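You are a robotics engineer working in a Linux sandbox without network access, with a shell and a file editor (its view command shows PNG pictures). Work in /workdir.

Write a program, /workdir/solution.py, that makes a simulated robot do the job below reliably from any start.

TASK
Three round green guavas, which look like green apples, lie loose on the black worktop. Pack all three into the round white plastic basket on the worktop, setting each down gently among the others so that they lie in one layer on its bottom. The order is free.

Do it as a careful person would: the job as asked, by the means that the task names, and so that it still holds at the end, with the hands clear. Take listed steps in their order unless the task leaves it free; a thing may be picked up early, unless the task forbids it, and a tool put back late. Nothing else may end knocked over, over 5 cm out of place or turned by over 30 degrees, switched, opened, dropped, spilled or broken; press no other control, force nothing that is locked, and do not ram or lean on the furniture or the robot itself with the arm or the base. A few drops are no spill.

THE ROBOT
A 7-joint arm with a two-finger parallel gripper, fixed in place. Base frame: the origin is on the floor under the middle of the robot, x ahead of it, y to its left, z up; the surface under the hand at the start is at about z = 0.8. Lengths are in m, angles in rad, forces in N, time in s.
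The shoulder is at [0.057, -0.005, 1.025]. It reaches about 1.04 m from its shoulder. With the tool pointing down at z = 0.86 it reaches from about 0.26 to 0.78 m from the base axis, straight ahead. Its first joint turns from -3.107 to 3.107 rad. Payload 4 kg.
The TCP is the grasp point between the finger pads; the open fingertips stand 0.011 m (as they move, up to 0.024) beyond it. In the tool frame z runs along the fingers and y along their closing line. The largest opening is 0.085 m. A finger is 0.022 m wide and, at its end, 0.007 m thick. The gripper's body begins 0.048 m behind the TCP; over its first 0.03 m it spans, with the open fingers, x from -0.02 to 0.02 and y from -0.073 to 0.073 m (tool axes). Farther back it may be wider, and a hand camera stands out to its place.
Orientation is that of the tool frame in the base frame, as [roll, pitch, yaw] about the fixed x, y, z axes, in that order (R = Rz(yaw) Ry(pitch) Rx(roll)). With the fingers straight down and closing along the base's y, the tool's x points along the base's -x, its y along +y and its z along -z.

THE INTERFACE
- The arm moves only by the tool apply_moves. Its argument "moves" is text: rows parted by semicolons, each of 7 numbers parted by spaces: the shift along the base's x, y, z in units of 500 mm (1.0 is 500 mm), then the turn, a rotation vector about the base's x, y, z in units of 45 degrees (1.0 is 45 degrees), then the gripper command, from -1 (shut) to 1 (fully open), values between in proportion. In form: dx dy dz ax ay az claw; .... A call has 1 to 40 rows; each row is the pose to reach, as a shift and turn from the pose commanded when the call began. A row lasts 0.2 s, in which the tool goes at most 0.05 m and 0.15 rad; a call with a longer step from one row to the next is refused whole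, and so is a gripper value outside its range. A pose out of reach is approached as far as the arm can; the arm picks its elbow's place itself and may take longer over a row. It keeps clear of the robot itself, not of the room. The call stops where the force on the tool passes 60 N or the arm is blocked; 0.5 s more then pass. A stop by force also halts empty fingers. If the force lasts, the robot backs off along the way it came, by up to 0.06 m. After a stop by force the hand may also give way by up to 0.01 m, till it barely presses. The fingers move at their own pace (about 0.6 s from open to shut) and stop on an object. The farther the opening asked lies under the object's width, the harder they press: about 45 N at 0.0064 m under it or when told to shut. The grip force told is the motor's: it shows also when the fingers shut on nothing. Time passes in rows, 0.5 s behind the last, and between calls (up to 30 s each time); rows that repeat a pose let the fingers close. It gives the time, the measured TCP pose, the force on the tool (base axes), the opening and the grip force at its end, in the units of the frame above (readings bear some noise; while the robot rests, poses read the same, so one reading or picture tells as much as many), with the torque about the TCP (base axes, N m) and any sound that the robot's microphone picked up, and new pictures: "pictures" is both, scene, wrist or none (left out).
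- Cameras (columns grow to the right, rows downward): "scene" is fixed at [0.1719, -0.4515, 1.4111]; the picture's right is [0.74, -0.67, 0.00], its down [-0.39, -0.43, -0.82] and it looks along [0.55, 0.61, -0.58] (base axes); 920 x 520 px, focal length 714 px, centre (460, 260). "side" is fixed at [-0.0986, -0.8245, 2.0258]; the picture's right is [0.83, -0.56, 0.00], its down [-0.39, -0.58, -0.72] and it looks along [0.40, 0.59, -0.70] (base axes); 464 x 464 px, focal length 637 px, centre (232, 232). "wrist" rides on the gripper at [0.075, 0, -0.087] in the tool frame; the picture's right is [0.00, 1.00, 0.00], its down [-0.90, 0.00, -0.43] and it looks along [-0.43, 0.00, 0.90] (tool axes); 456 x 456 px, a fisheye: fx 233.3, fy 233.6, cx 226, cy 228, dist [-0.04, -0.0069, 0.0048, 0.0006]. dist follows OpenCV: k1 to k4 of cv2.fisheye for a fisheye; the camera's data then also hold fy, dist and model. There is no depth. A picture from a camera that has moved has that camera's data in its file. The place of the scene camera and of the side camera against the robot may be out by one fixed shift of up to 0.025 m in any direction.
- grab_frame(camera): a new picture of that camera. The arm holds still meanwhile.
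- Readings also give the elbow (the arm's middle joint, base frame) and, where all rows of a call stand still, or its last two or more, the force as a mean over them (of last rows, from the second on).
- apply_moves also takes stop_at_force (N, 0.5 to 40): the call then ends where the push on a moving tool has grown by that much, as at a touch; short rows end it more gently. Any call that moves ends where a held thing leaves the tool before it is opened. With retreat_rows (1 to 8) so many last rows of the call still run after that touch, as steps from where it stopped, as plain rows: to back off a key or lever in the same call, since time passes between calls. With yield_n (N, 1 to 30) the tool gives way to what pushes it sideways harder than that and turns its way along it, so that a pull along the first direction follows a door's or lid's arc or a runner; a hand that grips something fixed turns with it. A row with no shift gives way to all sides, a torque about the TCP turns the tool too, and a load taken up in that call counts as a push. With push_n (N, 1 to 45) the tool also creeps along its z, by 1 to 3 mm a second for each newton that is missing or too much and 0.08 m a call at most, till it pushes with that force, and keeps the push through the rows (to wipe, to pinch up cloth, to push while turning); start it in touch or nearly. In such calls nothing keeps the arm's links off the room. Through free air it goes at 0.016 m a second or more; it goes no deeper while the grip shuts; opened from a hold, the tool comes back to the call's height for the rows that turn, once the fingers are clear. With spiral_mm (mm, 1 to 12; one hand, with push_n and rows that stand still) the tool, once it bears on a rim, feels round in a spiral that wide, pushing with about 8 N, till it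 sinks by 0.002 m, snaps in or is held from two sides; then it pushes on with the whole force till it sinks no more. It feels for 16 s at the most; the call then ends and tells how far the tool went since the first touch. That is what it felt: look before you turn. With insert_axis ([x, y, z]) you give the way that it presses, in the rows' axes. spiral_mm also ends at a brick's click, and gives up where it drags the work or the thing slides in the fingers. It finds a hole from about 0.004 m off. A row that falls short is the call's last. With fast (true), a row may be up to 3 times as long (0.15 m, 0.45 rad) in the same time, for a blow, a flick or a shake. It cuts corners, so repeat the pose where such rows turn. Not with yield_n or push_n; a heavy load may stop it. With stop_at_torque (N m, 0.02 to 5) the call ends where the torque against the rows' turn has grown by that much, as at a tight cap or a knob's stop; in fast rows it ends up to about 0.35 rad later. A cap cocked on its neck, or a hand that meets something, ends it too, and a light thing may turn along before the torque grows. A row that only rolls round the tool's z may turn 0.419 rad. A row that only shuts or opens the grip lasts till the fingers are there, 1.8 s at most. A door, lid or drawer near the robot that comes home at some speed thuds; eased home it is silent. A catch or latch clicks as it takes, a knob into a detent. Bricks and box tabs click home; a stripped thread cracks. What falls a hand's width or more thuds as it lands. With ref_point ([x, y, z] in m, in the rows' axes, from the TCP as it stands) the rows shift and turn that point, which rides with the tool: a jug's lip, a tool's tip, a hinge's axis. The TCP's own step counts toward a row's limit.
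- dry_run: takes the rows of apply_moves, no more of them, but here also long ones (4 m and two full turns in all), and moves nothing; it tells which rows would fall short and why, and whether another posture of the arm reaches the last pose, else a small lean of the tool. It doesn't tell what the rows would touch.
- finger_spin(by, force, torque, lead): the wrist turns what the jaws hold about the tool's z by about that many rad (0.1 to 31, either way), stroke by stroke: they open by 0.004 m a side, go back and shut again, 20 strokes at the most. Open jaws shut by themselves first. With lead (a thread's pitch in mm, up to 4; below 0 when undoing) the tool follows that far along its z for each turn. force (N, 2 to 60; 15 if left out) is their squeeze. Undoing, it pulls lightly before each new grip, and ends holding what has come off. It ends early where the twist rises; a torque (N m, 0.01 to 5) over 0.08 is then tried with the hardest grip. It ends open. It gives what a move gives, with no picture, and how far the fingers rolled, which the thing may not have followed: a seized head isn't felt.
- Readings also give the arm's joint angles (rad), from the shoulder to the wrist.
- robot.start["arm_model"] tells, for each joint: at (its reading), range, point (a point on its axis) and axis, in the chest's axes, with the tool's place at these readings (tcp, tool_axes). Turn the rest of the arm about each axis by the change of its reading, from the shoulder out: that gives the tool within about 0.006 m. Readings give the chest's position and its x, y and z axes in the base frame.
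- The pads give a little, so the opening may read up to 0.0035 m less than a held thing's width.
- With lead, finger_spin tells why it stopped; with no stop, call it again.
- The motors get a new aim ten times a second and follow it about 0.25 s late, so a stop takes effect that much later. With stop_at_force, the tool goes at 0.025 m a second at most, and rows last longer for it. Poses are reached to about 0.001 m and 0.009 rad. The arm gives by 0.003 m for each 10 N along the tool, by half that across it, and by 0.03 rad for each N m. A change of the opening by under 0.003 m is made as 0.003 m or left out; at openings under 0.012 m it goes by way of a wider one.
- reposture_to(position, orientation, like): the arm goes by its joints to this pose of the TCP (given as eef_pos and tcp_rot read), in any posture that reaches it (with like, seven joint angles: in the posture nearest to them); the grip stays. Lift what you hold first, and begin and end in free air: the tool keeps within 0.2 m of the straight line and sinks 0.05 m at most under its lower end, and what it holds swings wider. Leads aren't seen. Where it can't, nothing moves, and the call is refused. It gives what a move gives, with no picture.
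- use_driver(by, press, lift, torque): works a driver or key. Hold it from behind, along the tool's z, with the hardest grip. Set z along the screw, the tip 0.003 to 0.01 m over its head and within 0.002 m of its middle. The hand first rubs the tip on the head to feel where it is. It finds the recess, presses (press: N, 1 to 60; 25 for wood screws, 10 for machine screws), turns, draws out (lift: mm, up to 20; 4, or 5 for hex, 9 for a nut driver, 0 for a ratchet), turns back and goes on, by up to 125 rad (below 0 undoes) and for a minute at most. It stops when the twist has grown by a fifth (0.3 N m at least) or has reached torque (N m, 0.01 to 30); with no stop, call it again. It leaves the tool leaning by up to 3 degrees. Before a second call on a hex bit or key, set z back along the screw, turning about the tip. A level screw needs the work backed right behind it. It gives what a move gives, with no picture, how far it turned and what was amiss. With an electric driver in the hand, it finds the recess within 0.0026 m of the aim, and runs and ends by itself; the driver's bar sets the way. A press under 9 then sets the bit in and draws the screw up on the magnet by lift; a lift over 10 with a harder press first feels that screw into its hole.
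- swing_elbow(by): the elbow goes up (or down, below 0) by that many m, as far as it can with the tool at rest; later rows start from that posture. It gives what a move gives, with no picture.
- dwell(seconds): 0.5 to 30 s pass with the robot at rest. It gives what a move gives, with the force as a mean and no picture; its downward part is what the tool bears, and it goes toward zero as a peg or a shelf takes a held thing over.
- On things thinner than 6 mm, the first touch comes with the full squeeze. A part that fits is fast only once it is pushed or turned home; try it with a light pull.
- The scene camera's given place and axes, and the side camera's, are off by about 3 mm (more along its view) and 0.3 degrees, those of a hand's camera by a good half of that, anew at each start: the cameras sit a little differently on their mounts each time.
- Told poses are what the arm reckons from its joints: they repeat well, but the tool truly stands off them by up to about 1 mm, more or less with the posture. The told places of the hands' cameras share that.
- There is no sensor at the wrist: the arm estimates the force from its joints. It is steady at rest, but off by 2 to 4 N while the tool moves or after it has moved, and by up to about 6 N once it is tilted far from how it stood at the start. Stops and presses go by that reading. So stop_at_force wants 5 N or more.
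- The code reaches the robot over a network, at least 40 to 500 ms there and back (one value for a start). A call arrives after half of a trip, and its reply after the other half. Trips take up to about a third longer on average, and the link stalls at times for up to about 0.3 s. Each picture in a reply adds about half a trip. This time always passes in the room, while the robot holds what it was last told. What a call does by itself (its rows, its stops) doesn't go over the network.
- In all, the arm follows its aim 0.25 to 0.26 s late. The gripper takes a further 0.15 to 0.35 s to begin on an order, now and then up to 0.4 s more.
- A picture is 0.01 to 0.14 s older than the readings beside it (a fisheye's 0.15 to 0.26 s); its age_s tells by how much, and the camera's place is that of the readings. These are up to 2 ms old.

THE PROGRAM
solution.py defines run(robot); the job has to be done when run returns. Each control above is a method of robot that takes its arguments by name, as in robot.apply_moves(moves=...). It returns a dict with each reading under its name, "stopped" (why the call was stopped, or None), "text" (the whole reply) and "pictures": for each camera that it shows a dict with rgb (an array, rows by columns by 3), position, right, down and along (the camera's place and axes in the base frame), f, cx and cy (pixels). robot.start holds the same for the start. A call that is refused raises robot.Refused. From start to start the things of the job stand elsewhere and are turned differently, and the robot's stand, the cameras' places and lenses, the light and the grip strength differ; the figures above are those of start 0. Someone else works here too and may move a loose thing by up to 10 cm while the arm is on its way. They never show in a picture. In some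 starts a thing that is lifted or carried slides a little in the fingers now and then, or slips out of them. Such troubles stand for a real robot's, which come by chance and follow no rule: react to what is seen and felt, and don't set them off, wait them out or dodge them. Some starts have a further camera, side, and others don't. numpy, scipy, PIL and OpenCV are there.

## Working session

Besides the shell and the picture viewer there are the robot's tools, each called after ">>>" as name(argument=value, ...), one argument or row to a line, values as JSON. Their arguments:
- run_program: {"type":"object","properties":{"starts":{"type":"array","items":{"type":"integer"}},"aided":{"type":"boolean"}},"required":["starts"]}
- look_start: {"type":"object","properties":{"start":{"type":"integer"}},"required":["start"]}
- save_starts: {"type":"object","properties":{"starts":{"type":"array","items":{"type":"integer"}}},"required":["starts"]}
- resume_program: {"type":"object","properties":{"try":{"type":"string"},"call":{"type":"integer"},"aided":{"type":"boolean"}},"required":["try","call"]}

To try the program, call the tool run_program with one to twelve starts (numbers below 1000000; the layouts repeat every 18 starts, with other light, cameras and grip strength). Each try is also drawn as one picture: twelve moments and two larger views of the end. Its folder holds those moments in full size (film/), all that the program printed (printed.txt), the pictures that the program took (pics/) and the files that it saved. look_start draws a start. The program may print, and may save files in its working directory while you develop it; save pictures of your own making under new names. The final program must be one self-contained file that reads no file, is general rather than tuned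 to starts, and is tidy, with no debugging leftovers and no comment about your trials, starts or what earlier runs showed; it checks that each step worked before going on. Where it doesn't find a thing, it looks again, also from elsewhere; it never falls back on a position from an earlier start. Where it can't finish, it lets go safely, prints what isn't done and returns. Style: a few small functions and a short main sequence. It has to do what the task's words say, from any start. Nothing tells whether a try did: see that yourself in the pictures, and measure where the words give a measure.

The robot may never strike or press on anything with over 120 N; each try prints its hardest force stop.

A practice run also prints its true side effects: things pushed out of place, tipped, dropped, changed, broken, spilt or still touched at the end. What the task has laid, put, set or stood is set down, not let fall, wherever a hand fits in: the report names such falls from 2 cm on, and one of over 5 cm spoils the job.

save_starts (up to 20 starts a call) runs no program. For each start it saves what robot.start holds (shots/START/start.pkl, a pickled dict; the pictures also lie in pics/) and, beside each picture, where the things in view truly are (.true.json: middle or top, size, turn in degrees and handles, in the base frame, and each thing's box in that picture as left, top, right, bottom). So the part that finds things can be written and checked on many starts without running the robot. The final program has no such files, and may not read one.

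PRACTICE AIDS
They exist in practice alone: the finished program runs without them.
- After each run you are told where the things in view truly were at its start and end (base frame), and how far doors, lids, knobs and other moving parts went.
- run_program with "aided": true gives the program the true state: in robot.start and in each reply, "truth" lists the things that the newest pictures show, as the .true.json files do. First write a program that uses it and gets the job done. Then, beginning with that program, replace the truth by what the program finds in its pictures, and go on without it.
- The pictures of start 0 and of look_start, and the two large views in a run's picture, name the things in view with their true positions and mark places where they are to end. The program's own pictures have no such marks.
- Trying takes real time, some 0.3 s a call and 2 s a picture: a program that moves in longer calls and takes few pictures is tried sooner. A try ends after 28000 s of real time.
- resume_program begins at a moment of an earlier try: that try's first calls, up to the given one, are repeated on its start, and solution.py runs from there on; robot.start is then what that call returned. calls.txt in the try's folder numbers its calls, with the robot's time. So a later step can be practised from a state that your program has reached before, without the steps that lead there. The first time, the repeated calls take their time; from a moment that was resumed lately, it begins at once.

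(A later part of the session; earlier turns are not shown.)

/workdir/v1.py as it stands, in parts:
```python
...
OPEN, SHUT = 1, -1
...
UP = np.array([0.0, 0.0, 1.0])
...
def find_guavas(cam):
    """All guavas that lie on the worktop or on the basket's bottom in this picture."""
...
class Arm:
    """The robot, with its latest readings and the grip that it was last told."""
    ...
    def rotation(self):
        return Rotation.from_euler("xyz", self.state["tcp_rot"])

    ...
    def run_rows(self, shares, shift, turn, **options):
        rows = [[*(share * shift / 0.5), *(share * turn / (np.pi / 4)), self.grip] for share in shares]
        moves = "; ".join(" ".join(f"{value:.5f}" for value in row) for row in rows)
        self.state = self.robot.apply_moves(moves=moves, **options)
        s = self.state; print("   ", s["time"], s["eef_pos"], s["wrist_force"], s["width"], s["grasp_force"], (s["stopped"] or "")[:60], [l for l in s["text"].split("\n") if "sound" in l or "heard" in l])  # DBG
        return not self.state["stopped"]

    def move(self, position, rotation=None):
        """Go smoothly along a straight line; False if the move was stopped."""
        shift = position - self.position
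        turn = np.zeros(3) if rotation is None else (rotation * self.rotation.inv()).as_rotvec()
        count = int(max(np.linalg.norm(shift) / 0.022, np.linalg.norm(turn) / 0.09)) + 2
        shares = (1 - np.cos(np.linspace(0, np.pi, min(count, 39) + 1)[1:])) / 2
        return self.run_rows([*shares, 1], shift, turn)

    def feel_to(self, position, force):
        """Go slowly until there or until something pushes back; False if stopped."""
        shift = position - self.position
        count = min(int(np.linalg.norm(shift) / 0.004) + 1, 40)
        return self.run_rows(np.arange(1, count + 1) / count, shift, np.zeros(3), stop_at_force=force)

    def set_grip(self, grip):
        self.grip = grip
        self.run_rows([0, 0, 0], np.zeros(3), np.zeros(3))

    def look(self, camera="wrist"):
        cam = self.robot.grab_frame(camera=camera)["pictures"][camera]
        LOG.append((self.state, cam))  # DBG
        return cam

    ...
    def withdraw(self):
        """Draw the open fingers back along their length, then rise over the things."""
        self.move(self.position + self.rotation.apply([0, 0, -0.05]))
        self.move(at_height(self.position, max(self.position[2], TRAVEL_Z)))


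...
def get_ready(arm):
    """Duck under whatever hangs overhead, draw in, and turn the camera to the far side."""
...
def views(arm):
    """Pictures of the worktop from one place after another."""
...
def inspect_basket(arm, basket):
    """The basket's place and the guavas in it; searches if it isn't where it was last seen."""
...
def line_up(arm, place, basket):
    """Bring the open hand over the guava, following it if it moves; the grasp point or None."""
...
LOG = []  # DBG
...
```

```bash
cd /workdir && cat runs/006_start0/printed.txt | cut -c1-260; echo ------; cat runs/006_start7/printed.txt | cut -c1-260; ls runs/006_start0
```

```text
    1.8 [0.5433, 0.0123, 0.9396] [0.8, -0.8, 1.9] 0.0853 0.1  []
    4.7 [0.3803, -0.0605, 0.9404] [1.2, -0.3, 1.8] 0.0853 0.1  []
    16.9 [0.5198, -0.0396, 0.9698] [-1.5, -0.8, 2.8] 0.0853 0.1  []
  basket [0.84   0.0708 0.86  ] 0.6166666666666667
    20.9 [0.7701, 0.0641, 0.9547] [-0.9, -1.1, 2.9] 0.0853 0.1  []
  basket [0.8422 0.0703 0.86  ] 0.85
    24.9 [0.5202, -0.0399, 0.9702] [1.9, 0.4, 0.5] 0.0853 0.0  []
    27.7 [0.6056, -0.1579, 0.9252] [-1.1, -0.3, 1.3] 0.0853 0.0  []
  guava [ 0.6635 -0.1766  0.836 ] 0.07647139902980615
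    29.8 [0.6638, -0.1766, 0.9087] [0.9, 1.3, 1.9] 0.0853 0.2  []
  again [ 0.6607 -0.1745  0.836 ] 0.07877125751432595 -0.0005677303477065743
    31.4 [0.6622, -0.1752, 0.8994] [0.7, 0.0, 1.5] 0.0853 0.1  []
    35.4 [0.6623, -0.175, 0.8336] [1.1, -0.2, 3.6] 0.0853 0.1  []
ask 0.081
    36.7 [0.6623, -0.175, 0.8337] [1.2, -0.2, 3.7] 0.0812 0.1  []
ask 0.0779
    38.0 [0.6623, -0.175, 0.8336] [1.2, -0.2, 3.6] 0.078 0.1  []
ask 0.0748
    39.3 [0.6623, -0.175, 0.8336] [1.2, -0.1, 3.7] 0.0752 0.0  []
ask 0.0717
    40.5 [0.6623, -0.175, 0.8338] [0.9, -0.3, 4.2] 0.0724 0.7  []
ask 0.0686
    42.2 [0.6625, -0.1752, 0.8345] [0.6, -0.9, 5.1] 0.0692 7.2  []
    43.7 [0.6617, -0.1752, 0.8458] [-0.1, -0.2, -2.3] 0.0692 6.3  []
dwell [-0.2, -0.2, -2.3] 0.0692 6.7 [{'name': 'guava', 'centre': [0.663, -0.177, 0.846], 'size': [0.078, 0.076, 0.074], 'yaw': -71.0, 'tilt': 5, 'foot_top_z': [0.805, 0.887]}, {'name': 'guava', 'centre': [0.632, -0.006, 0.833], 'size': [0.074, 0.072, 0.07], 'y
    49.0 [0.6633, -0.1749, 0.8347] [0.5, 0.7, 3.2] 0.0692 6.6  []
    50.6 [0.663, -0.1747, 0.8337] [0.0, 0.2, 3.0] 0.0848 0.2  []
    52.3 [0.663, -0.1751, 0.8844] [0.4, -0.8, -0.9] 0.0848 0.2  []
    53.8 [0.6631, -0.1751, 0.9254] [-0.2, -0.1, 1.0] 0.0848 0.0  []
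    55.7 [0.6055, -0.1582, 0.9241] [1.3, 0.5, 1.8] 0.0848 0.0  []
  guava [ 0.6644 -0.1755  0.836 ] 0.07652229185231521
    57.9 [0.6646, -0.1744, 0.9089] [-0.7, 0.0, 1.1] 0.0848 0.2  []
  again [ 0.6619 -0.1739  0.836 ] 0.07860080177344464 -0.0007850353218376016
    61.0 [0.571, -0.0056, 0.9256] [0.9, -0.5, 1.3] 0.0848 0.0  []
  guava [ 0.632  -0.0054  0.836 ] 0.07342453485882036
    62.9 [0.6321, -0.0057, 0.909] [-1.1, 0.1, 1.7] 0.0848 0.1  []
  again [ 0.6332 -0.0047  0.836 ] 0.0737068257512328 0.001129468956417204
    64.5 [0.6326, -0.0062, 0.8982] [0.1, -0.5, 2.1] 0.0848 0.0  []
    68.5 [0.6324, -0.0063, 0.8342] [0.0, 0.0, 4.0] 0.0848 0.1  []
ask 0.081
    69.8 [0.6324, -0.0064, 0.8344] [-0.1, 0.1, 3.9] 0.0808 0.0  []
ask 0.0779
    71.1 [0.6324, -0.0064, 0.8343] [0.0, 0.0, 3.9] 0.078 0.0  []
ask 0.0748
    72.3 [0.6325, -0.0061, 0.8346] [1.2, 0.4, 2.8] 0.0748 0.0  []
ask 0.0717
    73.6 [0.6326, -0.006, 0.8346] [1.0, 0.6, 3.0] 0.0721 0.4  []
ask 0.0686
    74.9 [0.6324, -0.0059, 0.835] [0.9, 0.3, 3.9] 0.0684 3.4  []
ask 0.0655
    76.6 [0.6324, -0.0058, 0.8352] [0.7, 0.5, 3.7] 0.0672 6.6  []
ask 0.0624
    78.8 [0.6325, -0.0063, 0.8357] [0.7, -0.2, 6.1] 0.0648 12.1  []
    80.3 [0.6323, -0.0066, 0.8462] [1.7, -1.1, -3.9] 0.0643 10.8  []
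dwell [1.7, -1.1, -3.9] 0.0643 11.1 [{'name': 'guava', 'centre': [0.664, -0.177, 0.835], 'size': [0.078, 0.076, 0.074], 'yaw': -71.0, 'tilt': 5, 'foot_top_z': [0.794, 0.877]}, {'name': 'guava', 'centre': [0.63, -0.009, 0.843], 'size': [0.074, 0.072, 0.07], 'ya
    85.5 [0.633, -0.006, 0.8353] [-1.6, 0.1, 2.1] 0.0643 11.0  []
    87.2 [0.6329, -0.0058, 0.8345] [-1.8, -0.3, 1.6] 0.0848 0.0  []
    88.9 [0.633, -0.0056, 0.8848] [-0.4, -0.8, 0.4] 0.0848 0.2  []
    90.3 [0.6323, -0.006, 0.9251] [1.0, -0.1, -1.4] 0.0848 0.0  []
    92.0 [0.5708, -0.0048, 0.9242] [0.0, 1.4, 0.8] 0.0848 0.0  []
  guava [ 0.63   -0.0087  0.836 ] 0.07279983993988316
    94.0 [0.6304, -0.0089, 0.9087] [-0.3, 0.4, 2.9] 0.0848 0.1  []
  again [ 0.6313 -0.0079  0.836 ] 0.07226306562586346 0.001676133704766894
    98.2 [0.4097, 0.1785, 0.9258] [0.2, -1.3, 3.7] 0.0848 0.0  []
  guava [0.4656 0.1998 0.836 ] 0.0757026591723392
    102.3 [0.466, 0.1996, 0.9086] [-1.8, 0.0, 2.6] 0.0848 0.0  []
  again [0.4625 0.2026 0.836 ] 0.07873273613307014 0.00023173246134311487
    104.0 [0.4635, 0.2008, 0.8989] [0.9, -0.2, 2.0] 0.0848 0.1  []
    108.1 [0.4636, 0.2003, 0.8333] [-1.3, -0.2, 2.7] 0.0848 0.1  []
ask 0.081
    109.3 [0.4638, 0.2007, 0.8336] [-1.3, 0.0, 2.7] 0.0808 0.0  []
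ask 0.0779
    110.6 [0.4638, 0.2007, 0.8336] [-1.2, -0.1, 2.6] 0.078 0.0  []
ask 0.0748
    111.9 [0.4638, 0.2007, 0.8336] [-0.7, -0.1, 2.4] 0.0748 0.1  []
ask 0.0717
    113.2 [0.4636, 0.2005, 0.8338] [-1.0, -0.4, 2.6] 0.0721 1.3  []
ask 0.0686
    115.0 [0.4637, 0.2007, 0.8334] [0.9, -0.5, 3.3] 0.0692 0.0 stopped in row 3: the held thing left the tool; the commande []
ask 0.0655
    117.1 [0.4637, 0.2006, 0.8328] [-0.5, 1.0, 2.3] 0.0736 3.0 stopped in row 3: the held thing left the tool; the commande []
ask 0.0624
    118.3 [0.4638, 0.2007, 0.8334] [0.3, 0.9, 3.5] 0.0636 7.5  []
    119.9 [0.4637, 0.2007, 0.8453] [1.5, -1.0, -1.6] 0.0633 6.9  []
dwell [1.4, -1.1, -1.6] 0.0633 7.3 [{'name': 'guava', 'centre': [0.664, -0.177, 0.835], 'size': [0.078, 0.076, 0.074], 'yaw': -71.0, 'tilt': 5, 'foot_top_z': [0.794, 0.877]}, {'name': 'guava', 'centre': [0.63, -0.009, 0.833], 'size': [0.074, 0.072, 0.07], 'yaw
    125.0 [0.4635, 0.2013, 0.8338] [-0.4, -0.6, -0.4] 0.0633 7.4  []
    126.7 [0.4636, 0.2013, 0.834] [-0.6, -1.4, 1.9] 0.0848 0.0  []
    128.4 [0.464, 0.2013, 0.8843] [0.8, -0.6, 0.1] 0.0848 0.2  []
    129.9 [0.4642, 0.2007, 0.9247] [0.1, 0.0, 0.9] 0.0848 0.0  []
    133.8 [0.4094, 0.1778, 0.9248] [1.1, 0.3, 2.2] 0.0848 0.0  []
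  guava [0.4659 0.2016 0.836 ] 0.07035004677515871
    138.0 [0.4663, 0.2018, 0.9092] [-0.8, -0.4, 2.2] 0.0848 0.1  []
  again [0.4636 0.2029 0.836 ] 0.07250028345084886 -0.0006279540363223202
------
    2.1 [0.3712, 0.0579, 0.9395] [-0.8, -1.2, 1.3] 0.0852 0.0  []
    4.4 [0.3803, -0.0598, 0.9407] [-0.5, -1.1, -0.1] 0.0852 0.0  []
    14.3 [0.52, -0.0397, 0.9702] [-1.3, -0.8, -0.5] 0.0852 0.1  []
  basket [0.7339 0.0349 0.86  ] 0.7833333333333333
    17.5 [0.6639, 0.031, 0.9551] [-1.1, -2.0, -0.7] 0.0852 0.0  []
  basket [0.7356 0.0351 0.86  ] 0.8166666666666667
    20.7 [0.5198, -0.0399, 0.9698] [-1.3, -1.8, -1.6] 0.0852 0.0  []
    23.4 [0.5254, -0.082, 0.9251] [-0.8, 0.3, -0.2] 0.0852 0.0  []
  guava [ 0.583  -0.0914  0.836 ] 0.07581349240643198
    28.2 [0.5836, -0.0919, 0.909] [-0.9, -0.5, 0.5] 0.0852 0.0  []
  again [ 0.5829 -0.0913  0.836 ] 0.07806903758225325 0.0012242457725103462
    29.9 [0.5815, -0.0914, 0.8991] [-0.9, -0.2, -0.5] 0.0852 0.0  []
    34.1 [0.5814, -0.0917, 0.8339] [-0.8, -1.1, -0.2] 0.0852 0.1  []
ask 0.081
    35.4 [0.5815, -0.0917, 0.8342] [-0.8, -1.1, -0.2] 0.0812 0.1  []
ask 0.0779
    36.7 [0.5815, -0.0917, 0.8342] [-0.8, -1.1, -0.2] 0.078 0.1  []
ask 0.0748
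    38.1 [0.5814, -0.0917, 0.8343] [-1.2, -0.7, 0.3] 0.0752 0.0  []
ask 0.0717
    39.4 [0.5821, -0.0916, 0.8346] [-1.2, -1.1, 2.0] 0.0724 3.5  []
    41.1 [0.5819, -0.0913, 0.8463] [0.0, -0.8, -2.1] 0.072 2.3  []
dwell [0.1, -0.7, -2.1] 0.072 2.0 [{'name': 'guava', 'centre': [0.583, -0.089, 0.846], 'size': [0.078, 0.076, 0.074], 'yaw': 142.0, 'tilt': 5, 'foot_top_z': [0.805, 0.888]}, {'name': 'guava', 'centre': [0.523, -0.178, 0.833], 'size': [0.074, 0.072, 0.07], 'yaw
    46.6 [0.582, -0.0912, 0.8349] [-1.2, -0.5, -0.6] 0.072 1.9  []
    48.3 [0.5815, -0.092, 0.8336] [-2.2, -1.3, 1.1] 0.0848 0.0  []
    50.1 [0.5816, -0.0915, 0.884] [-0.4, -1.5, -1.7] 0.0848 0.0  []
    51.6 [0.5816, -0.0919, 0.9253] [-0.9, -0.5, -0.5] 0.0852 0.0  []
    56.0 [0.5257, -0.0817, 0.9245] [-1.1, -0.8, 0.0] 0.0848 0.2  []
  guava [ 0.5839 -0.091   0.836 ] 0.07635410310592794
    60.7 [0.5837, -0.0911, 0.9091] [-0.8, -0.7, -0.6] 0.0848 0.1  []
  again [ 0.5839 -0.0906  0.836 ] 0.07811106748023533 0.0009837492120815527
    65.0 [0.4689, -0.1571, 0.9248] [0.0, 0.6, -0.9] 0.0848 0.0  []
  guava [ 0.5235 -0.178   0.836 ] 0.07461995161652188
    67.4 [0.5236, -0.178, 0.9085] [-1.3, -0.3, 0.2] 0.0848 0.1  []
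  again [ 0.5247 -0.1765  0.836 ] 0.07249317623321372 0.0010043444553148595
    69.1 [0.524, -0.1789, 0.8994] [-0.7, 0.7, -0.6] 0.0848 0.0  []
    73.2 [0.5247, -0.1779, 0.8339] [-0.2, -0.1, 0.8] 0.0848 0.0  []
ask 0.081
    74.6 [0.5247, -0.1779, 0.8341] [-0.2, -0.1, 0.8] 0.0808 0.0  []
ask 0.0779
    75.9 [0.5247, -0.1779, 0.8341] [-0.2, -0.1, 0.9] 0.078 0.0  []
ask 0.0748
    77.3 [0.5247, -0.1781, 0.8343] [-0.4, -0.9, 1.5] 0.0752 0.3  []
ask 0.0717
    78.6 [0.5245, -0.178, 0.8346] [0.0, -0.7, 1.4] 0.0724 0.7  []
ask 0.0686
    80.0 [0.5243, -0.1784, 0.8345] [-1.1, -1.3, 2.7] 0.0688 2.5  []
ask 0.0655
    82.1 [0.5244, -0.1771, 0.8344] [-1.1, -0.8, 1.2] 0.0636 19.6 stopped in row 3: the held thing left the tool; the commande []
    83.8 [0.5246, -0.177, 0.8458] [0.3, -0.6, -2.4] 0.0664 1.3  []
dwell [0.2, 0.6, 0.0] 0.0664 0.6 [{'name': 'guava', 'centre': [0.583, -0.089, 0.835], 'size': [0.078, 0.076, 0.074], 'yaw': 142.0, 'tilt': 5, 'foot_top_z': [0.794, 0.877]}, {'name': 'guava', 'centre': [0.524, -0.175, 0.833], 'size': [0.074, 0.072, 0.07], 'yaw'
    89.9 [0.5242, -0.1785, 0.8339] [-1.2, -0.6, -0.3] 0.066 0.5  []
    91.6 [0.5242, -0.1783, 0.8348] [-1.3, 0.1, 0.2] 0.0852 0.1  []
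    93.4 [0.524, -0.1775, 0.8847] [-0.4, -0.7, -0.7] 0.0852 0.0  []
    94.9 [0.524, -0.1779, 0.9249] [-1.4, -1.9, -0.5] 0.0852 0.1  []
    96.9 [0.4689, -0.1568, 0.9252] [-0.3, -0.9, -0.2] 0.0852 0.1  []
  guava [ 0.5252 -0.1761  0.836 ] 0.07368234662299054
    99.0 [0.5259, -0.1761, 0.9088] [-0.9, -0.2, 0.3] 0.0852 0.0  []
  again [ 0.5262 -0.1752  0.836 ] 0.07355884575090857 0.0019682595228908417
    104.4 [0.252, 0.1391, 0.9249] [-0.3, -1.3, -0.3] 0.0852 0.1  []
  guava [0.3079 0.169  0.836 ] 0.07749238590892232
    106.5 [0.3082, 0.1693, 0.9089] [-0.8, -1.0, 1.4] 0.0852 0.0  []
  again [0.3076 0.1699 0.836 ] 0.07763966375426076 -9.31506583530528e-05
    108.2 [0.3082, 0.1685, 0.8986] [0.3, -1.2, 0.6] 0.0852 0.1  []
    112.4 [0.3078, 0.1699, 0.8344] [0.2, -0.2, 0.2] 0.0852 0.1  []
ask 0.081
    113.7 [0.3078, 0.1698, 0.8344] [0.3, -0.2, 0.2] 0.0808 0.0  []
ask 0.0779
    115.0 [0.3078, 0.1698, 0.8344] [0.3, -0.2, 0.2] 0.078 0.1  []
ask 0.0748
    116.4 [0.3078, 0.1698, 0.8345] [0.3, -0.5, 0.1] 0.0752 0.2  []
ask 0.0717
    117.7 [0.3078, 0.1697, 0.8348] [-0.1, -0.2, 0.7] 0.072 3.6  []
ask 0.0686
    119.5 [0.3078, 0.1696, 0.8354] [-0.3, -0.2, 1.2] 0.0704 6.2  []
ask 0.0655
    121.2 [0.3078, 0.1696, 0.8358] [-0.3, -0.6, 3.7] 0.0688 11.5  []
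ask 0.0624
    123.3 [0.3078, 0.1699, 0.8365] [-0.6, -0.8, 6.1] 0.0664 13.1  []
    125.0 [0.308, 0.17, 0.847] [0.1, -0.6, -2.1] 0.066 12.1  []
dwell [0.0, -0.6, -2.1] 0.066 12.7 [{'name': 'guava', 'centre': [0.583, -0.089, 0.835], 'size': [0.078, 0.076, 0.074], 'yaw': 142.0, 'tilt': 5, 'foot_top_z': [0.794, 0.877]}, {'name': 'guava', 'centre': [0.524, -0.175, 0.833], 'size': [0.074, 0.072, 0.07], 'ya
    130.4 [0.307, 0.169, 0.836] [-1.1, -2.6, 6.3] 0.066 13.0  []
    132.4 [0.3071, 0.169, 0.8361] [0.1, -0.9, -0.7] 0.0852 0.1  []
    134.1 [0.3074, 0.1691, 0.8836] [-1.2, 0.3, -1.0] 0.0852 0.0  []
    135.7 [0.3078, 0.1695, 0.9246] [-1.6, -1.7, -1.1] 0.0852 0.1  []
    137.4 [0.2533, 0.1384, 0.9254] [-0.6, -0.5, 0.4] 0.0852 0.0  []
  guava [0.3057 0.1693 0.836 ] 0.07550459732081474
    139.5 [0.3055, 0.1693, 0.9091] [-1.1, -1.6, -0.7] 0.0852 0.1  []
  again [0.3052 0.1701 0.836 ] 0.07480664944889703 -0.00032931906047491133
calls.txt
film
film.png
log.pkl
pics
printed.txt
solution.py
```

```bash
cd /workdir && python - <<'E'
s=open('v1.py').read()
s+='''

import builtins
DBG = open("dbg.txt", "w")
def print(*a): builtins.print(*a, file=DBG, flush=True)

def run(robot):
    np.set_printoptions(precision=4, suppress=True)
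    arm = Arm(robot)
    get_ready(arm)
    basket, inside = inspect_basket(arm, None)
    places = [g.centre for g in find_guavas(next(views(arm)))]
    def watch(n):
        for _ in range(n):
            r = robot.dwell(seconds=0.5); print("      dwell", r["time"], r["width"], r["grasp_force"], r["wrist_force"])
    for place in places:
        point = line_up(arm, place, basket)
        arm.move(point + arm.rotation.apply([0, 0, -0.065]))
        arm.feel_to(point, force=6)
        for cycle, first in enumerate((0.073, 0.0715, 0.070, 0.0745, 0.069)):
            print("CYCLE", cycle)
            for w in np.arange(first, 0.06, -0.0031):
                print("ask", round(w, 4))
                arm.set_grip(w / 0.0425 - 1)
                if arm.state["stopped"]:
                    print(arm.state["text"]); watch(6); break
                if arm.state["grasp_force"] > 3.5:
                    break
            watch(1)
            arm.move(arm.position + 0.012 * UP)
            if arm.state["stopped"]:
                print(arm.state["text"]); watch(6)
            arm.move(point)
            arm.set_grip(OPEN)
        arm.withdraw()
        line_up(arm, place, basket)
    import pickle; pickle.dump(LOG, open("log.pkl", "wb"))
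'''
open('solution.py','w').write(s)
E
```

```text
(no output)
```

>>> run_program(
  starts=[0,7,3],
  aided=true,
)

```text
start 0: the program ran to its end; ended at 311 s after 207 calls; force stops 0; side effects: guava broken; guava broken; guava broken; picture: runs/007_start0/film.png
truly, at the start (base frame, m): guava middle [0.663, -0.178, 0.835], turned -71.0 degrees; guava basket top [0.841, 0.071, 0.804], turned -135.0 degrees; guava middle [0.632, -0.006, 0.833], turned -124.0 degrees; guava middle [0.464, 0.199, 0.835], turned -84.0 degrees; second ring key middle [0.491, 0.272, 0.806], slid to -0.0 (shut 0.0, open 0.002); plastic basket middle [0.841, 0.071, 0.83], turned -135.0 degrees; bag of dried onions middle [0.587, 0.124, 1.46], turned -135.0 degrees; pepper jar lid middle [0.936, -0.118, 0.944], turned -100.0 degrees; plastic bowl middle [0.813, -0.247, 0.827], turned -135.0 degrees; hob plus key middle [0.407, 0.357, 0.806], slid to -0.0 (shut 0.0, open 0.002); bag of greens middle [0.795, 0.345, 0.893]; pepper jar middle [0.936, -0.118, 0.874], turned -100.0 degrees
truly, at the end (base frame, m): guava middle [0.684, -0.189, 0.835], turned -66.0 degrees; guava basket top [0.841, 0.071, 0.804], turned -135.0 degrees; guava middle [0.626, -0.007, 0.833], turned -134.0 degrees; guava middle [0.472, 0.194, 0.835], turned -83.0 degrees; second ring key middle [0.491, 0.272, 0.806], slid to -0.0 (shut 0.0, open 0.002); hob plus key middle [0.407, 0.357, 0.806], slid to -0.0 (shut 0.0, open 0.002); hob power key middle [0.364, 0.4, 0.806], slid to -0.0 (shut 0.0, open 0.002); hob minus key middle [0.322, 0.442, 0.806], slid to -0.0 (shut 0.0, open 0.002); bag of greens middle [0.795, 0.345, 0.893]; plastic basket middle [0.841, 0.071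, 0.83], turned -135.0 degrees; first ring key middle [0.237, 0.527, 0.806], slid to -0.0 (shut 0.0, open 0.002)
truly, parts that move: second ring key slides from 0 (shut) to 2 (open) mm: -0 at the start, -0 to -0 on the way, -0 at the end; hob plus key slides from 0 (shut) to 2 (open) mm: -0 at the start, -0 to -0 on the way, -0 at the end; hob power key slides from 0 (shut) to 2 (open) mm: -0 at the start, -0 to -0 on the way, -0 at the end; flask carrying handle turns from -130 (shut) to 0 (open) degrees: 0 at the start, 0 to 0 on the way, 0 at the end; hob minus key slides from 0 (shut) to 2 (open) mm: -0 at the start, -0 to -0 on the way, -0 at the end; first ring key slides from 0 (shut) to 2 (open) mm: -0 at the start, -0 to -0 on the way, -0 at the end; kettle switch turns from 0 (shut) to 14 (open) degrees: 0 at the start, 0 to 0 on the way, 0 at the end

start 7: the program ran to its end; ended at 311 s after 193 calls; force stops 0; side effects: none; picture: runs/007_start7/film.png
truly, at the start (base frame, m): guava middle [0.582, -0.09, 0.835], turned 142.0 degrees; guava basket top [0.735, 0.035, 0.804], turned -135.0 degrees; guava middle [0.523, -0.178, 0.833], turned 70.0 degrees; guava middle [0.308, 0.168, 0.835], turned -98.0 degrees; second ring key middle [0.385, 0.237, 0.806], slid to -0.0 (shut 0.0, open 0.002); bag of dried onions middle [0.481, 0.088, 1.46], turned -135.0 degrees; hob plus key middle [0.3, 0.322, 0.806], slid to -0.0 (shut 0.0, open 0.002); hob power key middle [0.258, 0.364, 0.806], slid to -0.0 (shut 0.0, open 0.002); plastic basket middle [0.735, 0.035, 0.83], turned -135.0 degrees; bag of greens middle [0.689, 0.31, 0.893]
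truly, at the end (base frame, m): guava middle [0.583, -0.09, 0.835], turned 142.0 degrees; guava basket top [0.735, 0.035, 0.804], turned -135.0 degrees; guava middle [0.522, -0.179, 0.833], turned 71.0 degrees; guava middle [0.318, 0.173, 0.83], turned -91.0 degrees; second ring key middle [0.385, 0.237, 0.806], slid to -0.0 (shut 0.0, open 0.002); hob plus key middle [0.3, 0.322, 0.806], slid to -0.0 (shut 0.0, open 0.002); hob power key middle [0.258, 0.364, 0.806], slid to -0.0 (shut 0.0, open 0.002); hob minus key middle [0.216, 0.407, 0.806], slid to -0.0 (shut 0.0, open 0.002); first ring key middle [0.131, 0.491, 0.806], slid to -0.0 (shut 0.0, open 0.002); bag of greens middle [0.689, 0.31, 0.893]; kettle switch middle [0.285, 0.603, 0.844], turned to 0.0 degrees (shut 0.0, open 14.0)
truly, parts that move: second ring key slides from 0 (shut) to 2 (open) mm: -0 at the start, -0 to -0 on the way, -0 at the end; hob plus key slides from 0 (shut) to 2 (open) mm: -0 at the start, -0 to -0 on the way, -0 at the end; hob power key slides from 0 (shut) to 2 (open) mm: -0 at the start, -0 to -0 on the way, -0 at the end; hob minus key slides from 0 (shut) to 2 (open) mm: -0 at the start, -0 to -0 on the way, -0 at the end; flask carrying handle turns from -130 (shut) to 0 (open) degrees: 0 at the start, 0 to 0 on the way, 0 at the end; first ring key slides from 0 (shut) to 2 (open) mm: -0 at the start, -0 to -0 on the way, -0 at the end; kettle switch turns from 0 (shut) to 14 (open) degrees: 0 at the start, 0 to 0 on the way, 0 at the end

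start 3: the program ran to its end; ended at 190 s after 137 calls; force stops 0; side effects: guava broken; picture: runs/007_start3/film.png
truly, at the start (base frame, m): guava middle [0.561, -0.162, 0.835], turned -93.0 degrees; guava basket top [0.771, 0.071, 0.804], turned -135.0 degrees; guava middle [0.526, 0.023, 0.833], turned -110.0 degrees; guava middle [0.28, 0.318, 0.835], turned -148.0 degrees; hob plus key middle [0.336, 0.357, 0.806], slid to -0.0 (shut 0.0, open 0.002); hob power key middle [0.293, 0.4, 0.806], slid to -0.0 (shut 0.0, open 0.002); hob minus key middle [0.251, 0.442, 0.806], slid to -0.0 (shut 0.0, open 0.002); second ring key middle [0.421, 0.272, 0.806], slid to -0.0 (shut 0.0, open 0.002); first ring key middle [0.166, 0.527, 0.806], slid to -0.0 (shut 0.0, open 0.002); kettle switch middle [0.32, 0.638, 0.844], turned to 0.0 degrees (shut 0.0, open 14.0); glass kettle middle [0.329, 0.715, 0.929], turned -97.0 degrees; bag of greens middle [0.724, 0.345, 0.893]; kettle base middle [0.334, 0.748, 0.817], turned -97.0 degrees
truly, at the end (base frame, m): guava middle [0.606, -0.151, 0.83], turned -85.0 degrees; guava basket top [0.771, 0.071, 0.804], turned -135.0 degrees; guava middle [0.526, 0.023, 0.833], turned -121.0 degrees; guava middle [0.28, 0.318, 0.835], turned -148.0 degrees; plastic basket middle [0.771, 0.071, 0.83], turned -135.0 degrees; second ring key middle [0.421, 0.272, 0.806], slid to -0.0 (shut 0.0, open 0.002); plastic bowl middle [0.743, -0.247, 0.827], turned -135.0 degrees; pepper jar lid middle [0.865, -0.118, 0.944], turned -100.0 degrees; pepper jar middle [0.865, -0.118, 0.874], turned -100.0 degrees; bag of greens middle [0.724, 0.345, 0.893]; hob plus key middle [0.336, 0.357, 0.806], slid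 to -0.0 (shut 0.0, open 0.002); salt jar lid middle [0.938, -0.035, 0.944], turned -60.0 degrees; salt jar middle [0.938, -0.035, 0.874], turned -60.0 degrees; sugar jar lid middle [0.912, 0.184, 0.944], turned -85.0 degrees; sugar jar middle [0.912, 0.184, 0.874], turned -85.0 degrees
truly, parts that move: hob plus key slides from 0 (shut) to 2 (open) mm: -0 at the start, -0 to -0 on the way, -0 at the end; hob power key slides from 0 (shut) to 2 (open) mm: -0 at the start, -0 to -0 on the way, -0 at the end; hob minus key slides from 0 (shut) to 2 (open) mm: -0 at the start, -0 to -0 on the way, -0 at the end; second ring key slides from 0 (shut) to 2 (open) mm: -0 at the start, -0 to -0 on the way, -0 at the end; first ring key slides from 0 (shut) to 2 (open) mm: -0 at the start, -0 to -0 on the way, -0 at the end; kettle switch turns from 0 (shut) to 14 (open) degrees: 0 at the start, 0 to 0 on the way, 0 at the end; flask carrying handle turns from -130 (shut) to 0 (open) degrees: 0 at the start, 0 to 0 on the way, 0 at the end
```

```bash
cd /workdir && f(){ grep -v '^  basket' $1 | cut -c1-330; }; f runs/007_start0/dbg.txt | sed -n 5,150p
```

```text
    25.0 [0.5205, -0.0395, 0.9703] [1.6, 0.5, 1.0] 0.0853 0.0  []
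    27.7 [0.6054, -0.1579, 0.9245] [-1.5, -1.3, 1.2] 0.0853 0.0  []
  guava [ 0.6636 -0.1765  0.836 ] 0.07672475498463016
    29.9 [0.6642, -0.1772, 0.9095] [0.6, 1.0, 1.3] 0.0853 0.2  []
  again [ 0.6608 -0.1744  0.836 ] 0.07826995560930383 -0.0008761481586676556
    31.4 [0.6616, -0.1747, 0.899] [1.2, -0.3, 1.9] 0.0853 0.1  []
    35.6 [0.6626, -0.1745, 0.8336] [1.6, 1.8, 3.1] 0.0853 0.1  []
CYCLE 0
ask 0.073
    37.5 [0.6627, -0.1746, 0.8341] [2.8, 0.7, 4.1] 0.0732 0.6  []
ask 0.0699
    38.8 [0.6627, -0.1745, 0.8349] [1.9, 1.9, 4.5] 0.0696 5.5  []
      dwell 40.0 0.07 5.5 [2.1, 2.0, 4.7]
    41.2 [0.6631, -0.1744, 0.8455] [0.3, 0.7, -2.6] 0.0696 4.9  []
    42.5 [0.6623, -0.1749, 0.8347] [1.4, 0.1, -0.1] 0.0696 5.4  []
    44.1 [0.6623, -0.1749, 0.8348] [1.3, 0.0, 1.7] 0.0853 0.0  []
CYCLE 1
ask 0.0715
    45.8 [0.6622, -0.1749, 0.8349] [0.5, 0.2, 1.8] 0.0721 1.6  []
ask 0.0684
    47.7 [0.6625, -0.1748, 0.8337] [0.2, 0.8, -0.5] 0.0688 0.1 stopped in row 3: the held thing left the tool; the commande []
time: 47.7
eef_pos: [0.6625, -0.1748, 0.8337]
tcp_rot: [-3.14, -0.002, -0.639]
wrist_force: [0.2, 0.8, -0.5]
mean force: [0.62, 0.67, 2.16]
torque: [-0.07, 0.03, -0.02]
width: 0.0688
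grasp_force: 0.1
joint angles: [-0.501, 1.005, -0.527, 1.04, 0.471, 1.203, -0.621]
elbow: [0.367, -0.175, 1.2531]
joints allow a turn about the tool's z of: [3.142, -4.014]
chest position: [0.0, -0.0001, 1.0248]
chest axes: [[1.0, 0.0, 0.0], [0.0, 1.0, 0.0], [0.0, 0.0, 1.0]]
stopped in row 3: the held thing left the tool; the commanded pose is now the measured one
      dwell 48.9 0.0688 0.3 [0.2, 0.9, -0.5]
      dwell 50.0 0.0688 0.0 [0.2, 0.8, -0.5]
      dwell 51.2 0.0688 0.0 [0.1, 0.7, -0.4]
      dwell 52.3 0.0688 0.1 [0.2, 0.8, -0.5]
      dwell 53.5 0.0688 0.0 [0.2, 0.7, -0.5]
      dwell 54.7 0.0688 0.0 [0.3, 0.7, -0.5]
      dwell 55.9 0.0688 0.2 [0.1, 0.7, -0.5]
    57.2 [0.6626, -0.1747, 0.846] [-0.5, -1.1, 1.1] 0.0688 0.0  []
    58.5 [0.6623, -0.1748, 0.8336] [0.0, 0.3, 2.2] 0.0688 0.0  []
    60.1 [0.6622, -0.1748, 0.8337] [0.1, 0.3, 2.4] 0.0853 0.0  []
CYCLE 2
ask 0.07
    61.8 [0.6622, -0.1749, 0.8337] [0.1, 0.3, 2.4] 0.0704 0.1  []
ask 0.0669
    63.0 [0.6623, -0.1749, 0.8341] [0.0, 0.9, 2.9] 0.066 4.0  []
      dwell 64.2 0.066 3.7 [0.3, 0.9, 3.1]
    65.3 [0.6623, -0.175, 0.8458] [0.1, -1.4, -1.7] 0.0656 2.6 stopped in row 3: the held thing left the tool; the commande []
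time: 65.3
eef_pos: [0.6623, -0.175, 0.8458]
tcp_rot: [3.142, -0.003, -0.639]
wrist_force: [0.1, -1.4, -1.7]
torque: [0.08, 0.06, -0.06]
width: 0.0656
grasp_force: 2.6
joint angles: [-0.497, 0.99, -0.522, 1.028, 0.461, 1.225, -0.613]
elbow: [0.3649, -0.173, 1.258]
joints allow a turn about the tool's z of: [2.967, -4.014]
chest position: [0.0, -0.0001, 1.0248]
chest axes: [[1.0, 0.0, 0.0], [0.0, 1.0, 0.0], [0.0, 0.0, 1.0]]
stopped in row 3: the held thing left the tool; the commanded pose is now the measured one
      dwell 66.5 0.066 2.9 [0.1, -1.2, -0.8]
      dwell 67.7 0.066 2.3 [0.2, -1.2, -0.6]
      dwell 68.9 0.066 3.0 [0.2, -1.2, -0.7]
      dwell 70.1 0.066 2.9 [0.2, -1.2, -0.6]
      dwell 71.2 0.066 2.7 [0.2, -1.0, -0.7]
      dwell 72.4 0.066 3.0 [0.3, -1.2, -0.7]
    74.2 [0.6622, -0.175, 0.8333] [0.6, -0.7, 3.7] 0.068 0.1  []
    75.8 [0.6621, -0.175, 0.8334] [0.5, -0.7, 3.7] 0.0853 0.0  []
CYCLE 3
ask 0.0745
    77.5 [0.6622, -0.175, 0.8334] [0.5, -0.8, 3.6] 0.0752 0.0  []
ask 0.0714
    78.8 [0.6621, -0.175, 0.8334] [0.6, -0.8, 3.6] 0.0721 0.1  []
ask 0.0683
    80.1 [0.6622, -0.175, 0.8334] [0.8, -0.8, 3.6] 0.068 0.0  []
ask 0.0652
    81.3 [0.6625, -0.1749, 0.8337] [-0.3, 0.0, 3.6] 0.0652 0.7  []
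ask 0.0621
    82.6 [0.6626, -0.1745, 0.8337] [0.3, 0.5, 3.7] 0.0624 4.0  []
      dwell 83.8 0.0624 4.2 [0.5, 1.0, 3.8]
    85.2 [0.6629, -0.175, 0.8462] [0.2, -0.2, -1.1] 0.062 2.0 stopped in row 3: the held thing left the tool; the commande []
time: 85.2
eef_pos: [0.6629, -0.175, 0.8462]
tcp_rot: [3.14, 0.0, -0.641]
wrist_force: [0.2, -0.2, -1.1]
torque: [0.13, -0.01, -0.16]
width: 0.062
grasp_force: 2.0
joint angles: [-0.494, 0.991, -0.517, 1.019, 0.454, 1.232, -0.609]
elbow: [0.3659, -0.1709, 1.2579]
joints allow a turn about the tool's z of: [2.967, -4.014]
chest position: [0.0, -0.0001, 1.0248]
chest axes: [[1.0, 0.0, 0.0], [0.0, 1.0, 0.0], [0.0, 0.0, 1.0]]
stopped in row 3: the held thing left the tool; the commanded pose is now the measured one
      dwell 86.4 0.062 2.8 [0.1, -0.2, -1.1]
      dwell 87.5 0.062 2.7 [0.2, -0.2, -1.0]
      dwell 88.7 0.062 2.8 [0.1, -0.2, -1.0]
      dwell 89.9 0.062 2.7 [0.1, -0.2, -1.1]
      dwell 91.1 0.062 2.6 [0.1, -0.2, -1.1]
      dwell 92.2 0.062 2.7 [0.1, -0.2, -1.1]
    93.5 [0.6623, -0.1751, 0.8334] [0.6, -0.1, 2.3] 0.062 1.8  []
    95.2 [0.6624, -0.175, 0.8343] [0.6, 0.4, 0.8] 0.0853 0.0  []
CYCLE 4
ask 0.069
    96.9 [0.6624, -0.175, 0.8342] [0.6, 0.5, 0.7] 0.0692 0.0  []
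ask 0.0659
    98.1 [0.6624, -0.175, 0.8343] [0.5, 0.5, 0.7] 0.0664 0.1  []
ask 0.0628
    99.4 [0.6624, -0.1749, 0.8343] [0.8, 0.2, 0.8] 0.0633 0.4  []
      dwell 100.6 0.0633 0.2 [0.8, 0.2, 0.8]
    101.9 [0.6623, -0.1745, 0.846] [-0.5, 0.7, -1.4] 0.0636 0.2  []
    103.2 [0.6623, -0.1747, 0.8334] [0.5, 0.3, 2.0] 0.0633 0.2  []
    104.9 [0.6623, -0.175, 0.8344] [0.7, 1.4, 1.4] 0.0853 0.0  []
    106.5 [0.6634, -0.1752, 0.8842] [0.3, -0.5, -0.8] 0.0853 0.1  []
    108.0 [0.6634, -0.1751, 0.925] [-1.1, -1.6, -0.1] 0.0853 0.0  []
    109.9 [0.6056, -0.1582, 0.9252] [1.7, -0.4, 1.4] 0.0853 0.0  []
  guava [ 0.6844 -0.1881  0.836 ] 0.0718341789694068
    112.0 [0.6835, -0.1877, 0.9085] [-1.9, 1.8, 1.6] 0.0853 0.1  []
  again [ 0.6824 -0.1878  0.836 ] 0.07327299132303225 -0.0006660153304262062
    115.3 [0.5718, -0.0054, 0.9251] [-0.2, -3.5, 1.0] 0.0853 0.0  []
  guava [ 0.6319 -0.0054  0.836 ] 0.0733779903396887
    117.3 [0.6319, -0.0047, 0.9085] [-1.9, -1.2, 0.6] 0.0853 0.1  []
  again [ 0.6334 -0.0046  0.836 ] 0.07395125051003981 0.0012689708059560045
    118.9 [0.6319, -0.0067, 0.8997] [0.3, -0.2, 3.6] 0.0853 0.0  []
    122.9 [0.6324, -0.0058, 0.8334] [0.3, 0.3, 4.3] 0.0853 0.0  []
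CYCLE 0
ask 0.073
    124.4 [0.6324, -0.0059, 0.8335] [-0.8, -0.1, 4.4] 0.0732 0.1  []
ask 0.0699
    125.7 [0.6326, -0.0056, 0.8337] [-0.2, 0.1, 3.1] 0.0704 0.8  []
ask 0.0668
    128.0 [0.6327, -0.006, 0.8339] [1.1, -1.4, 2.4] 0.0668 0.2 stopped in row 3: the held thing left the tool; the commande []
time: 128.0
eef_pos: [0.6327, -0.006, 0.8339]
tcp_rot: [3.14, -0.002, -0.185]
wrist_force: [1.1, -1.4, 2.4]
mean force: [0.08, -0.24, 3.47]
torque: [0.27, 0.08, -0.01]
width: 0.0668
grasp_force: 0.2
joint angles: [-0.311, 0.906, -0.595, 1.304, 0.525, 1.086, -0.534]
```

```bash
cd /workdir && cat > cmp.py <<'E'
import re,sys
for fn in sys.argv[1:]:
    print('=====',fn)
    out=''
    for l in open(fn):
        m=re.match(r'\s+([\d.]+) \[(.*?)\] \[(.*?)\] ([\d.]+) ([\d.]+) (.*)',l)
        if l.startswith('CYCLE') or l.startswith('  guava'):
            print(out); out=l.strip()[:50]+' '
        elif l.startswith('ask'): out+=' >%.1f'%(float(l.split()[1])*1000); 
        elif m:
            z=float(m.group(2).split(',')[2])
            if z<0.86: out+=' (%s%.1f %s%s)'%('^' if z>.842 else '',float(m.group(4))*1000,m.group(5),' LEFT' if 'left' in m.group(6) else '')
    print(out)
E
python cmp.py runs/007_start*/dbg.txt
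```

```text
===== runs/007_start0/dbg.txt

guava [ 0.6636 -0.1765  0.836 ] 0.0767247549846301  (85.3 0.1)
CYCLE 0  >73.0 (73.2 0.6) >69.9 (69.6 5.5) (^69.6 4.9) (69.6 5.4) (85.3 0.0)
CYCLE 1  >71.5 (72.1 1.6) >68.4 (68.8 0.1 LEFT) (^68.8 0.0) (68.8 0.0) (85.3 0.0)
CYCLE 2  >70.0 (70.4 0.1) >66.9 (66.0 4.0) (^65.6 2.6 LEFT) (68.0 0.1) (85.3 0.0)
CYCLE 3  >74.5 (75.2 0.0) >71.4 (72.1 0.1) >68.3 (68.0 0.0) >65.2 (65.2 0.7) >62.1 (62.4 4.0) (^62.0 2.0 LEFT) (62.0 1.8) (85.3 0.0)
CYCLE 4  >69.0 (69.2 0.0) >65.9 (66.4 0.1) >62.8 (63.3 0.4) (^63.6 0.2) (63.3 0.2) (85.3 0.0)
guava [ 0.6844 -0.1881  0.836 ] 0.0718341789694068 
guava [ 0.6319 -0.0054  0.836 ] 0.0733779903396887  (85.3 0.0)
CYCLE 0  >73.0 (73.2 0.1) >69.9 (70.4 0.8) >66.8 (66.8 0.2 LEFT) (^66.8 0.1) (66.8 0.1) (85.3 0.1)
CYCLE 1  >71.5 (71.2 0.0) >68.4 (68.4 0.0) >65.3 (65.6 0.3) >62.2 (62.4 0.0 LEFT) (^62.4 0.6) (62.4 0.2) (85.3 0.1)
CYCLE 2  >70.0 (70.4 0.1) >66.9 (67.2 0.1) >63.8 (64.3 0.0) >60.7 (61.6 2.3 LEFT) (^60.8 0.5) (60.8 0.2) (85.3 0.1)
CYCLE 3  >74.5 (74.4 0.0) >71.4 (71.2 0.0) >68.3 (68.4 0.1) >65.2 (65.2 0.0) >62.1 (62.4 0.0) (^62.4 0.5) (62.4 0.0) (85.3 0.1)
CYCLE 4  >69.0 (69.2 0.0) >65.9 (66.4 0.1) >62.8 (63.3 0.1) (^63.3 0.0) (63.3 0.2) (85.3 0.1)
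guava [ 0.6271 -0.003   0.836 ] 0.0731417709610113 
guava [0.4656 0.2    0.836 ] 0.07545277229506597  (85.3 0.1)
CYCLE 0  >73.0 (73.2 0.1) >69.9 (70.0 3.8) (^70.0 3.4) (70.0 3.0) (85.3 0.1)
CYCLE 1  >71.5 (71.6 1.4) >68.4 (69.2 0.1 LEFT) (^69.2 0.3) (69.2 0.8) (85.3 0.1)
CYCLE 2  >70.0 (70.0 0.1) >66.9 (67.7 1.6) >63.8 (62.8 35.5) (64.8 3.2 LEFT) (64.8 3.3) (85.3 0.0)
CYCLE 3  >74.5 (74.4 0.1) >71.4 (71.2 0.0) >68.3 (68.4 0.5) >65.2 (66.0 1.4) >62.1 (62.8 0.1 LEFT) (^62.8 0.4) (62.4 0.1) (85.3 0.2)
CYCLE 4  >69.0 (69.2 0.1) >65.9 (66.4 0.0) >62.8 (63.3 0.1) (^63.6 0.9) (63.3 0.2) (85.3 0.0)
guava [0.472  0.1948 0.836 ] 0.07250198489739906 
===== runs/007_start3/dbg.txt

guava [ 0.5603 -0.1562  0.836 ] 0.0766393616089526  (85.2 0.1)
CYCLE 0  >73.0 (74.5 3.6) (^74.0 2.1) (74.0 2.0 LEFT) (84.8 0.0)
CYCLE 1  >71.5 (81.3 0.0 LEFT) (^71.6 0.7) (71.6 0.2) (85.2 0.1)
CYCLE 2  >70.0 (70.7 0.8) >66.9 (67.7 0.0 LEFT) (^67.7 0.1) (67.7 0.1) (85.2 0.1)
CYCLE 3  >74.5 (74.5 0.1) >71.4 (71.2 0.0) >68.3 (68.3 0.0) >65.2 (65.3 0.0) >62.1 (62.4 0.2) (^62.4 0.1) (62.4 0.0) (85.2 0.1)
CYCLE 4  >69.0 (69.2 0.1) >65.9 (66.5 0.1) >62.8 (63.2 0.1) (^63.2 0.2) (63.2 0.1) (85.2 0.0)
guava [ 0.6052 -0.1493  0.836 ] 0.0724288361311037 
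guava [0.5246 0.0243 0.836 ] 0.07651994751533579  (85.2 0.0)
CYCLE 0  >73.0 (73.3 0.1) >69.9 (70.4 0.9) >66.8 (70.0 0.1) >63.7 (64.4 0.0 LEFT) (^64.4 0.4) (63.9 0.1) (85.2 0.0)
CYCLE 1  >71.5 (72.1 0.1) >68.4 (69.2 0.1) >65.3 (65.3 0.0) >62.2 (62.4 1.2) (^62.4 0.5) (62.4 0.6) (85.2 0.1)
CYCLE 2  >70.0 (70.4 0.0) >66.9 (67.2 0.2) >63.8 (64.4 0.1) >60.7 (62.7 0.1 LEFT) (^60.0 1.3) (60.4 3.2) (85.2 0.2)
CYCLE 3  >74.5 (74.5 0.1) >71.4 (71.6 0.9) >68.3 (68.3 0.6) >65.2 (65.6 0.0) >62.1 (62.1 3.0) (^61.2 0.2 LEFT) (61.2 1.3) (85.2 0.0)
CYCLE 4  >69.0 (69.2 0.0) >65.9 (66.5 0.1) >62.8 (63.2 0.0) (^63.2 0.1) (63.2 0.1) (85.2 0.1)
guava [0.5252 0.0251 0.836 ] 0.07077803821159187 
===== runs/007_start7/dbg.txt

guava [ 0.583  -0.0915  0.836 ] 0.0767001705621723  (85.2 0.0)
CYCLE 0  >73.0 (73.6 0.9) >69.9 (72.0 3.5 LEFT) (^70.8 2.1) (70.8 2.3) (85.2 0.1)
CYCLE 1  >71.5 (72.0 1.7) >68.4 (70.4 5.0) (^70.0 4.2) (70.4 3.6) (84.8 0.1)
CYCLE 2  >70.0 (71.2 2.9) >66.9 (69.6 7.2) (^69.2 6.8) (69.2 7.1) (85.2 0.2)
CYCLE 3  >74.5 (74.4 0.1) >71.4 (72.0 2.0) >68.3 (70.4 4.2) (^69.6 4.5) (70.0 5.5) (85.2 0.1)
CYCLE 4  >69.0 (72.0 5.7 LEFT) (^70.4 3.0) (70.8 4.4) (85.2 0.1)
guava [ 0.5839 -0.0918  0.836 ] 0.0752498344579377 
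guava [ 0.5237 -0.1777  0.836 ] 0.0739807342220824  (85.2 0.0)
CYCLE 0  >73.0 (73.6 0.6) >69.9 (72.4 2.4 LEFT) (^70.4 3.3) (70.8 3.6) (85.2 0.2)
CYCLE 1  >71.5 (72.0 1.5) >68.4 (78.4 0.8) >65.3 (68.0 10.2) (^68.0 9.4) (68.0 10.0) (85.2 0.0)
CYCLE 2  >70.0 (71.2 4.2 LEFT) (^70.8 1.5) (70.8 2.5) (85.2 0.0)
CYCLE 3  >74.5 (74.4 0.0) >71.4 (72.0 1.1) >68.3 (71.6 2.6 LEFT) (^69.6 3.3) (69.6 3.9) (85.2 0.0)
CYCLE 4  >69.0 (70.8 4.0 LEFT) (^70.0 2.0) (70.0 2.1) (85.2 0.0)
guava [ 0.5222 -0.1795  0.836 ] 0.0733266566522757 
guava [0.3081 0.1691 0.836 ] 0.07765561735213122  (85.2 0.0)
CYCLE 0  >73.0 (73.6 0.7) >69.9 (71.6 3.2 LEFT) (^70.8 1.9) (70.0 0.5) (85.2 0.3)
CYCLE 1  >71.5 (72.4 5.0) (^75.2 0.1 LEFT) (72.0 2.7) (85.2 0.0)
CYCLE 2  >70.0 (72.4 4.4 LEFT) (^70.8 3.6) (70.8 3.2) (85.2 0.1)
CYCLE 3  >74.5 (74.4 0.0) >71.4 (72.4 2.3) >68.3 (70.4 8.5) (^70.0 5.5) (70.0 6.3) (85.2 0.0)
CYCLE 4  >69.0 (70.8 3.3 LEFT) (^70.4 3.5) (70.4 3.8) (85.2 0.0)
guava [0.3152 0.1742 0.836 ] 0.07369020891289398 
```

```bash
cd /workdir && sed -n 1,40p runs/007_start0/calls.txt | cut -c1-150; python - <<'E'
s=open('v1.py').read()
s+='''

import builtins
DBG = open("dbg.txt", "w")
def print(*a): builtins.print(*a, file=DBG, flush=True)

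def run(robot):
    np.set_printoptions(precision=4, suppress=True)
    arm = Arm(robot)
    get_ready(arm)
    basket, inside = inspect_basket(arm, None)
    places = [g.centre for g in find_guavas(next(views(arm)))]
    for place in places:
        point = line_up(arm, place, basket)
        arm.move(point + arm.rotation.apply([0, 0, -0.065]))
        arm.feel_to(point, force=6)
        print("CYCLE")
        for w in np.arange(0.0748, 0.06, -0.0032):
            print("ask", round(w, 4))
            arm.grip = w / 0.0425 - 1
            arm.run_rows([1], 0.001 * UP, np.zeros(3))
            if w < 0.07:
                for _ in range(6): arm.look()
            arm.run_rows([1], -0.0001 * UP, np.zeros(3))
            arm.run_rows([1], -0.0001 * UP, np.zeros(3))
            if arm.state["grasp_force"] > 4.5 or w < 0.066:
                break
        arm.move(arm.position + 0.012 * UP)
        for _ in range(3):
            arm.run_rows([1], -0.0001 * UP, np.zeros(3))
        arm.move(point)
        arm.set_grip(OPEN)
        arm.withdraw()
        line_up(arm, place, basket)
    import pickle; pickle.dump(LOG, open("log.pkl", "wb"))
'''
open('solution.py','w').write(s)
E
```

```text
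1 1.8 s apply_moves
2 4.7 s apply_moves
3 14.4 s reposture_to
4 16.9 s apply_moves
5 17.1 s grab_frame
6 20.9 s apply_moves
7 21.1 s grab_frame
8 25.0 s apply_moves
9 25.1 s grab_frame
10 27.7 s apply_moves
11 27.9 s grab_frame
12 29.9 s apply_moves
13 30.1 s grab_frame
14 31.4 s apply_moves
15 35.6 s apply_moves
16 37.5 s apply_moves
17 38.8 s apply_moves
18 40.0 s dwell
19 41.2 s apply_moves
20 42.5 s apply_moves
21 44.1 s apply_moves
22 45.8 s apply_moves
23 47.7 s apply_moves
24 48.9 s dwell
25 50.0 s dwell
26 51.2 s dwell
27 52.3 s dwell
28 53.5 s dwell
29 54.7 s dwell
30 55.9 s dwell
31 57.2 s apply_moves
32 58.5 s apply_moves
33 60.1 s apply_moves
34 61.8 s apply_moves
35 63.0 s apply_moves
36 64.2 s dwell
37 65.3 s apply_moves
38 66.5 s dwell
39 67.7 s dwell
40 68.9 s dwell
```

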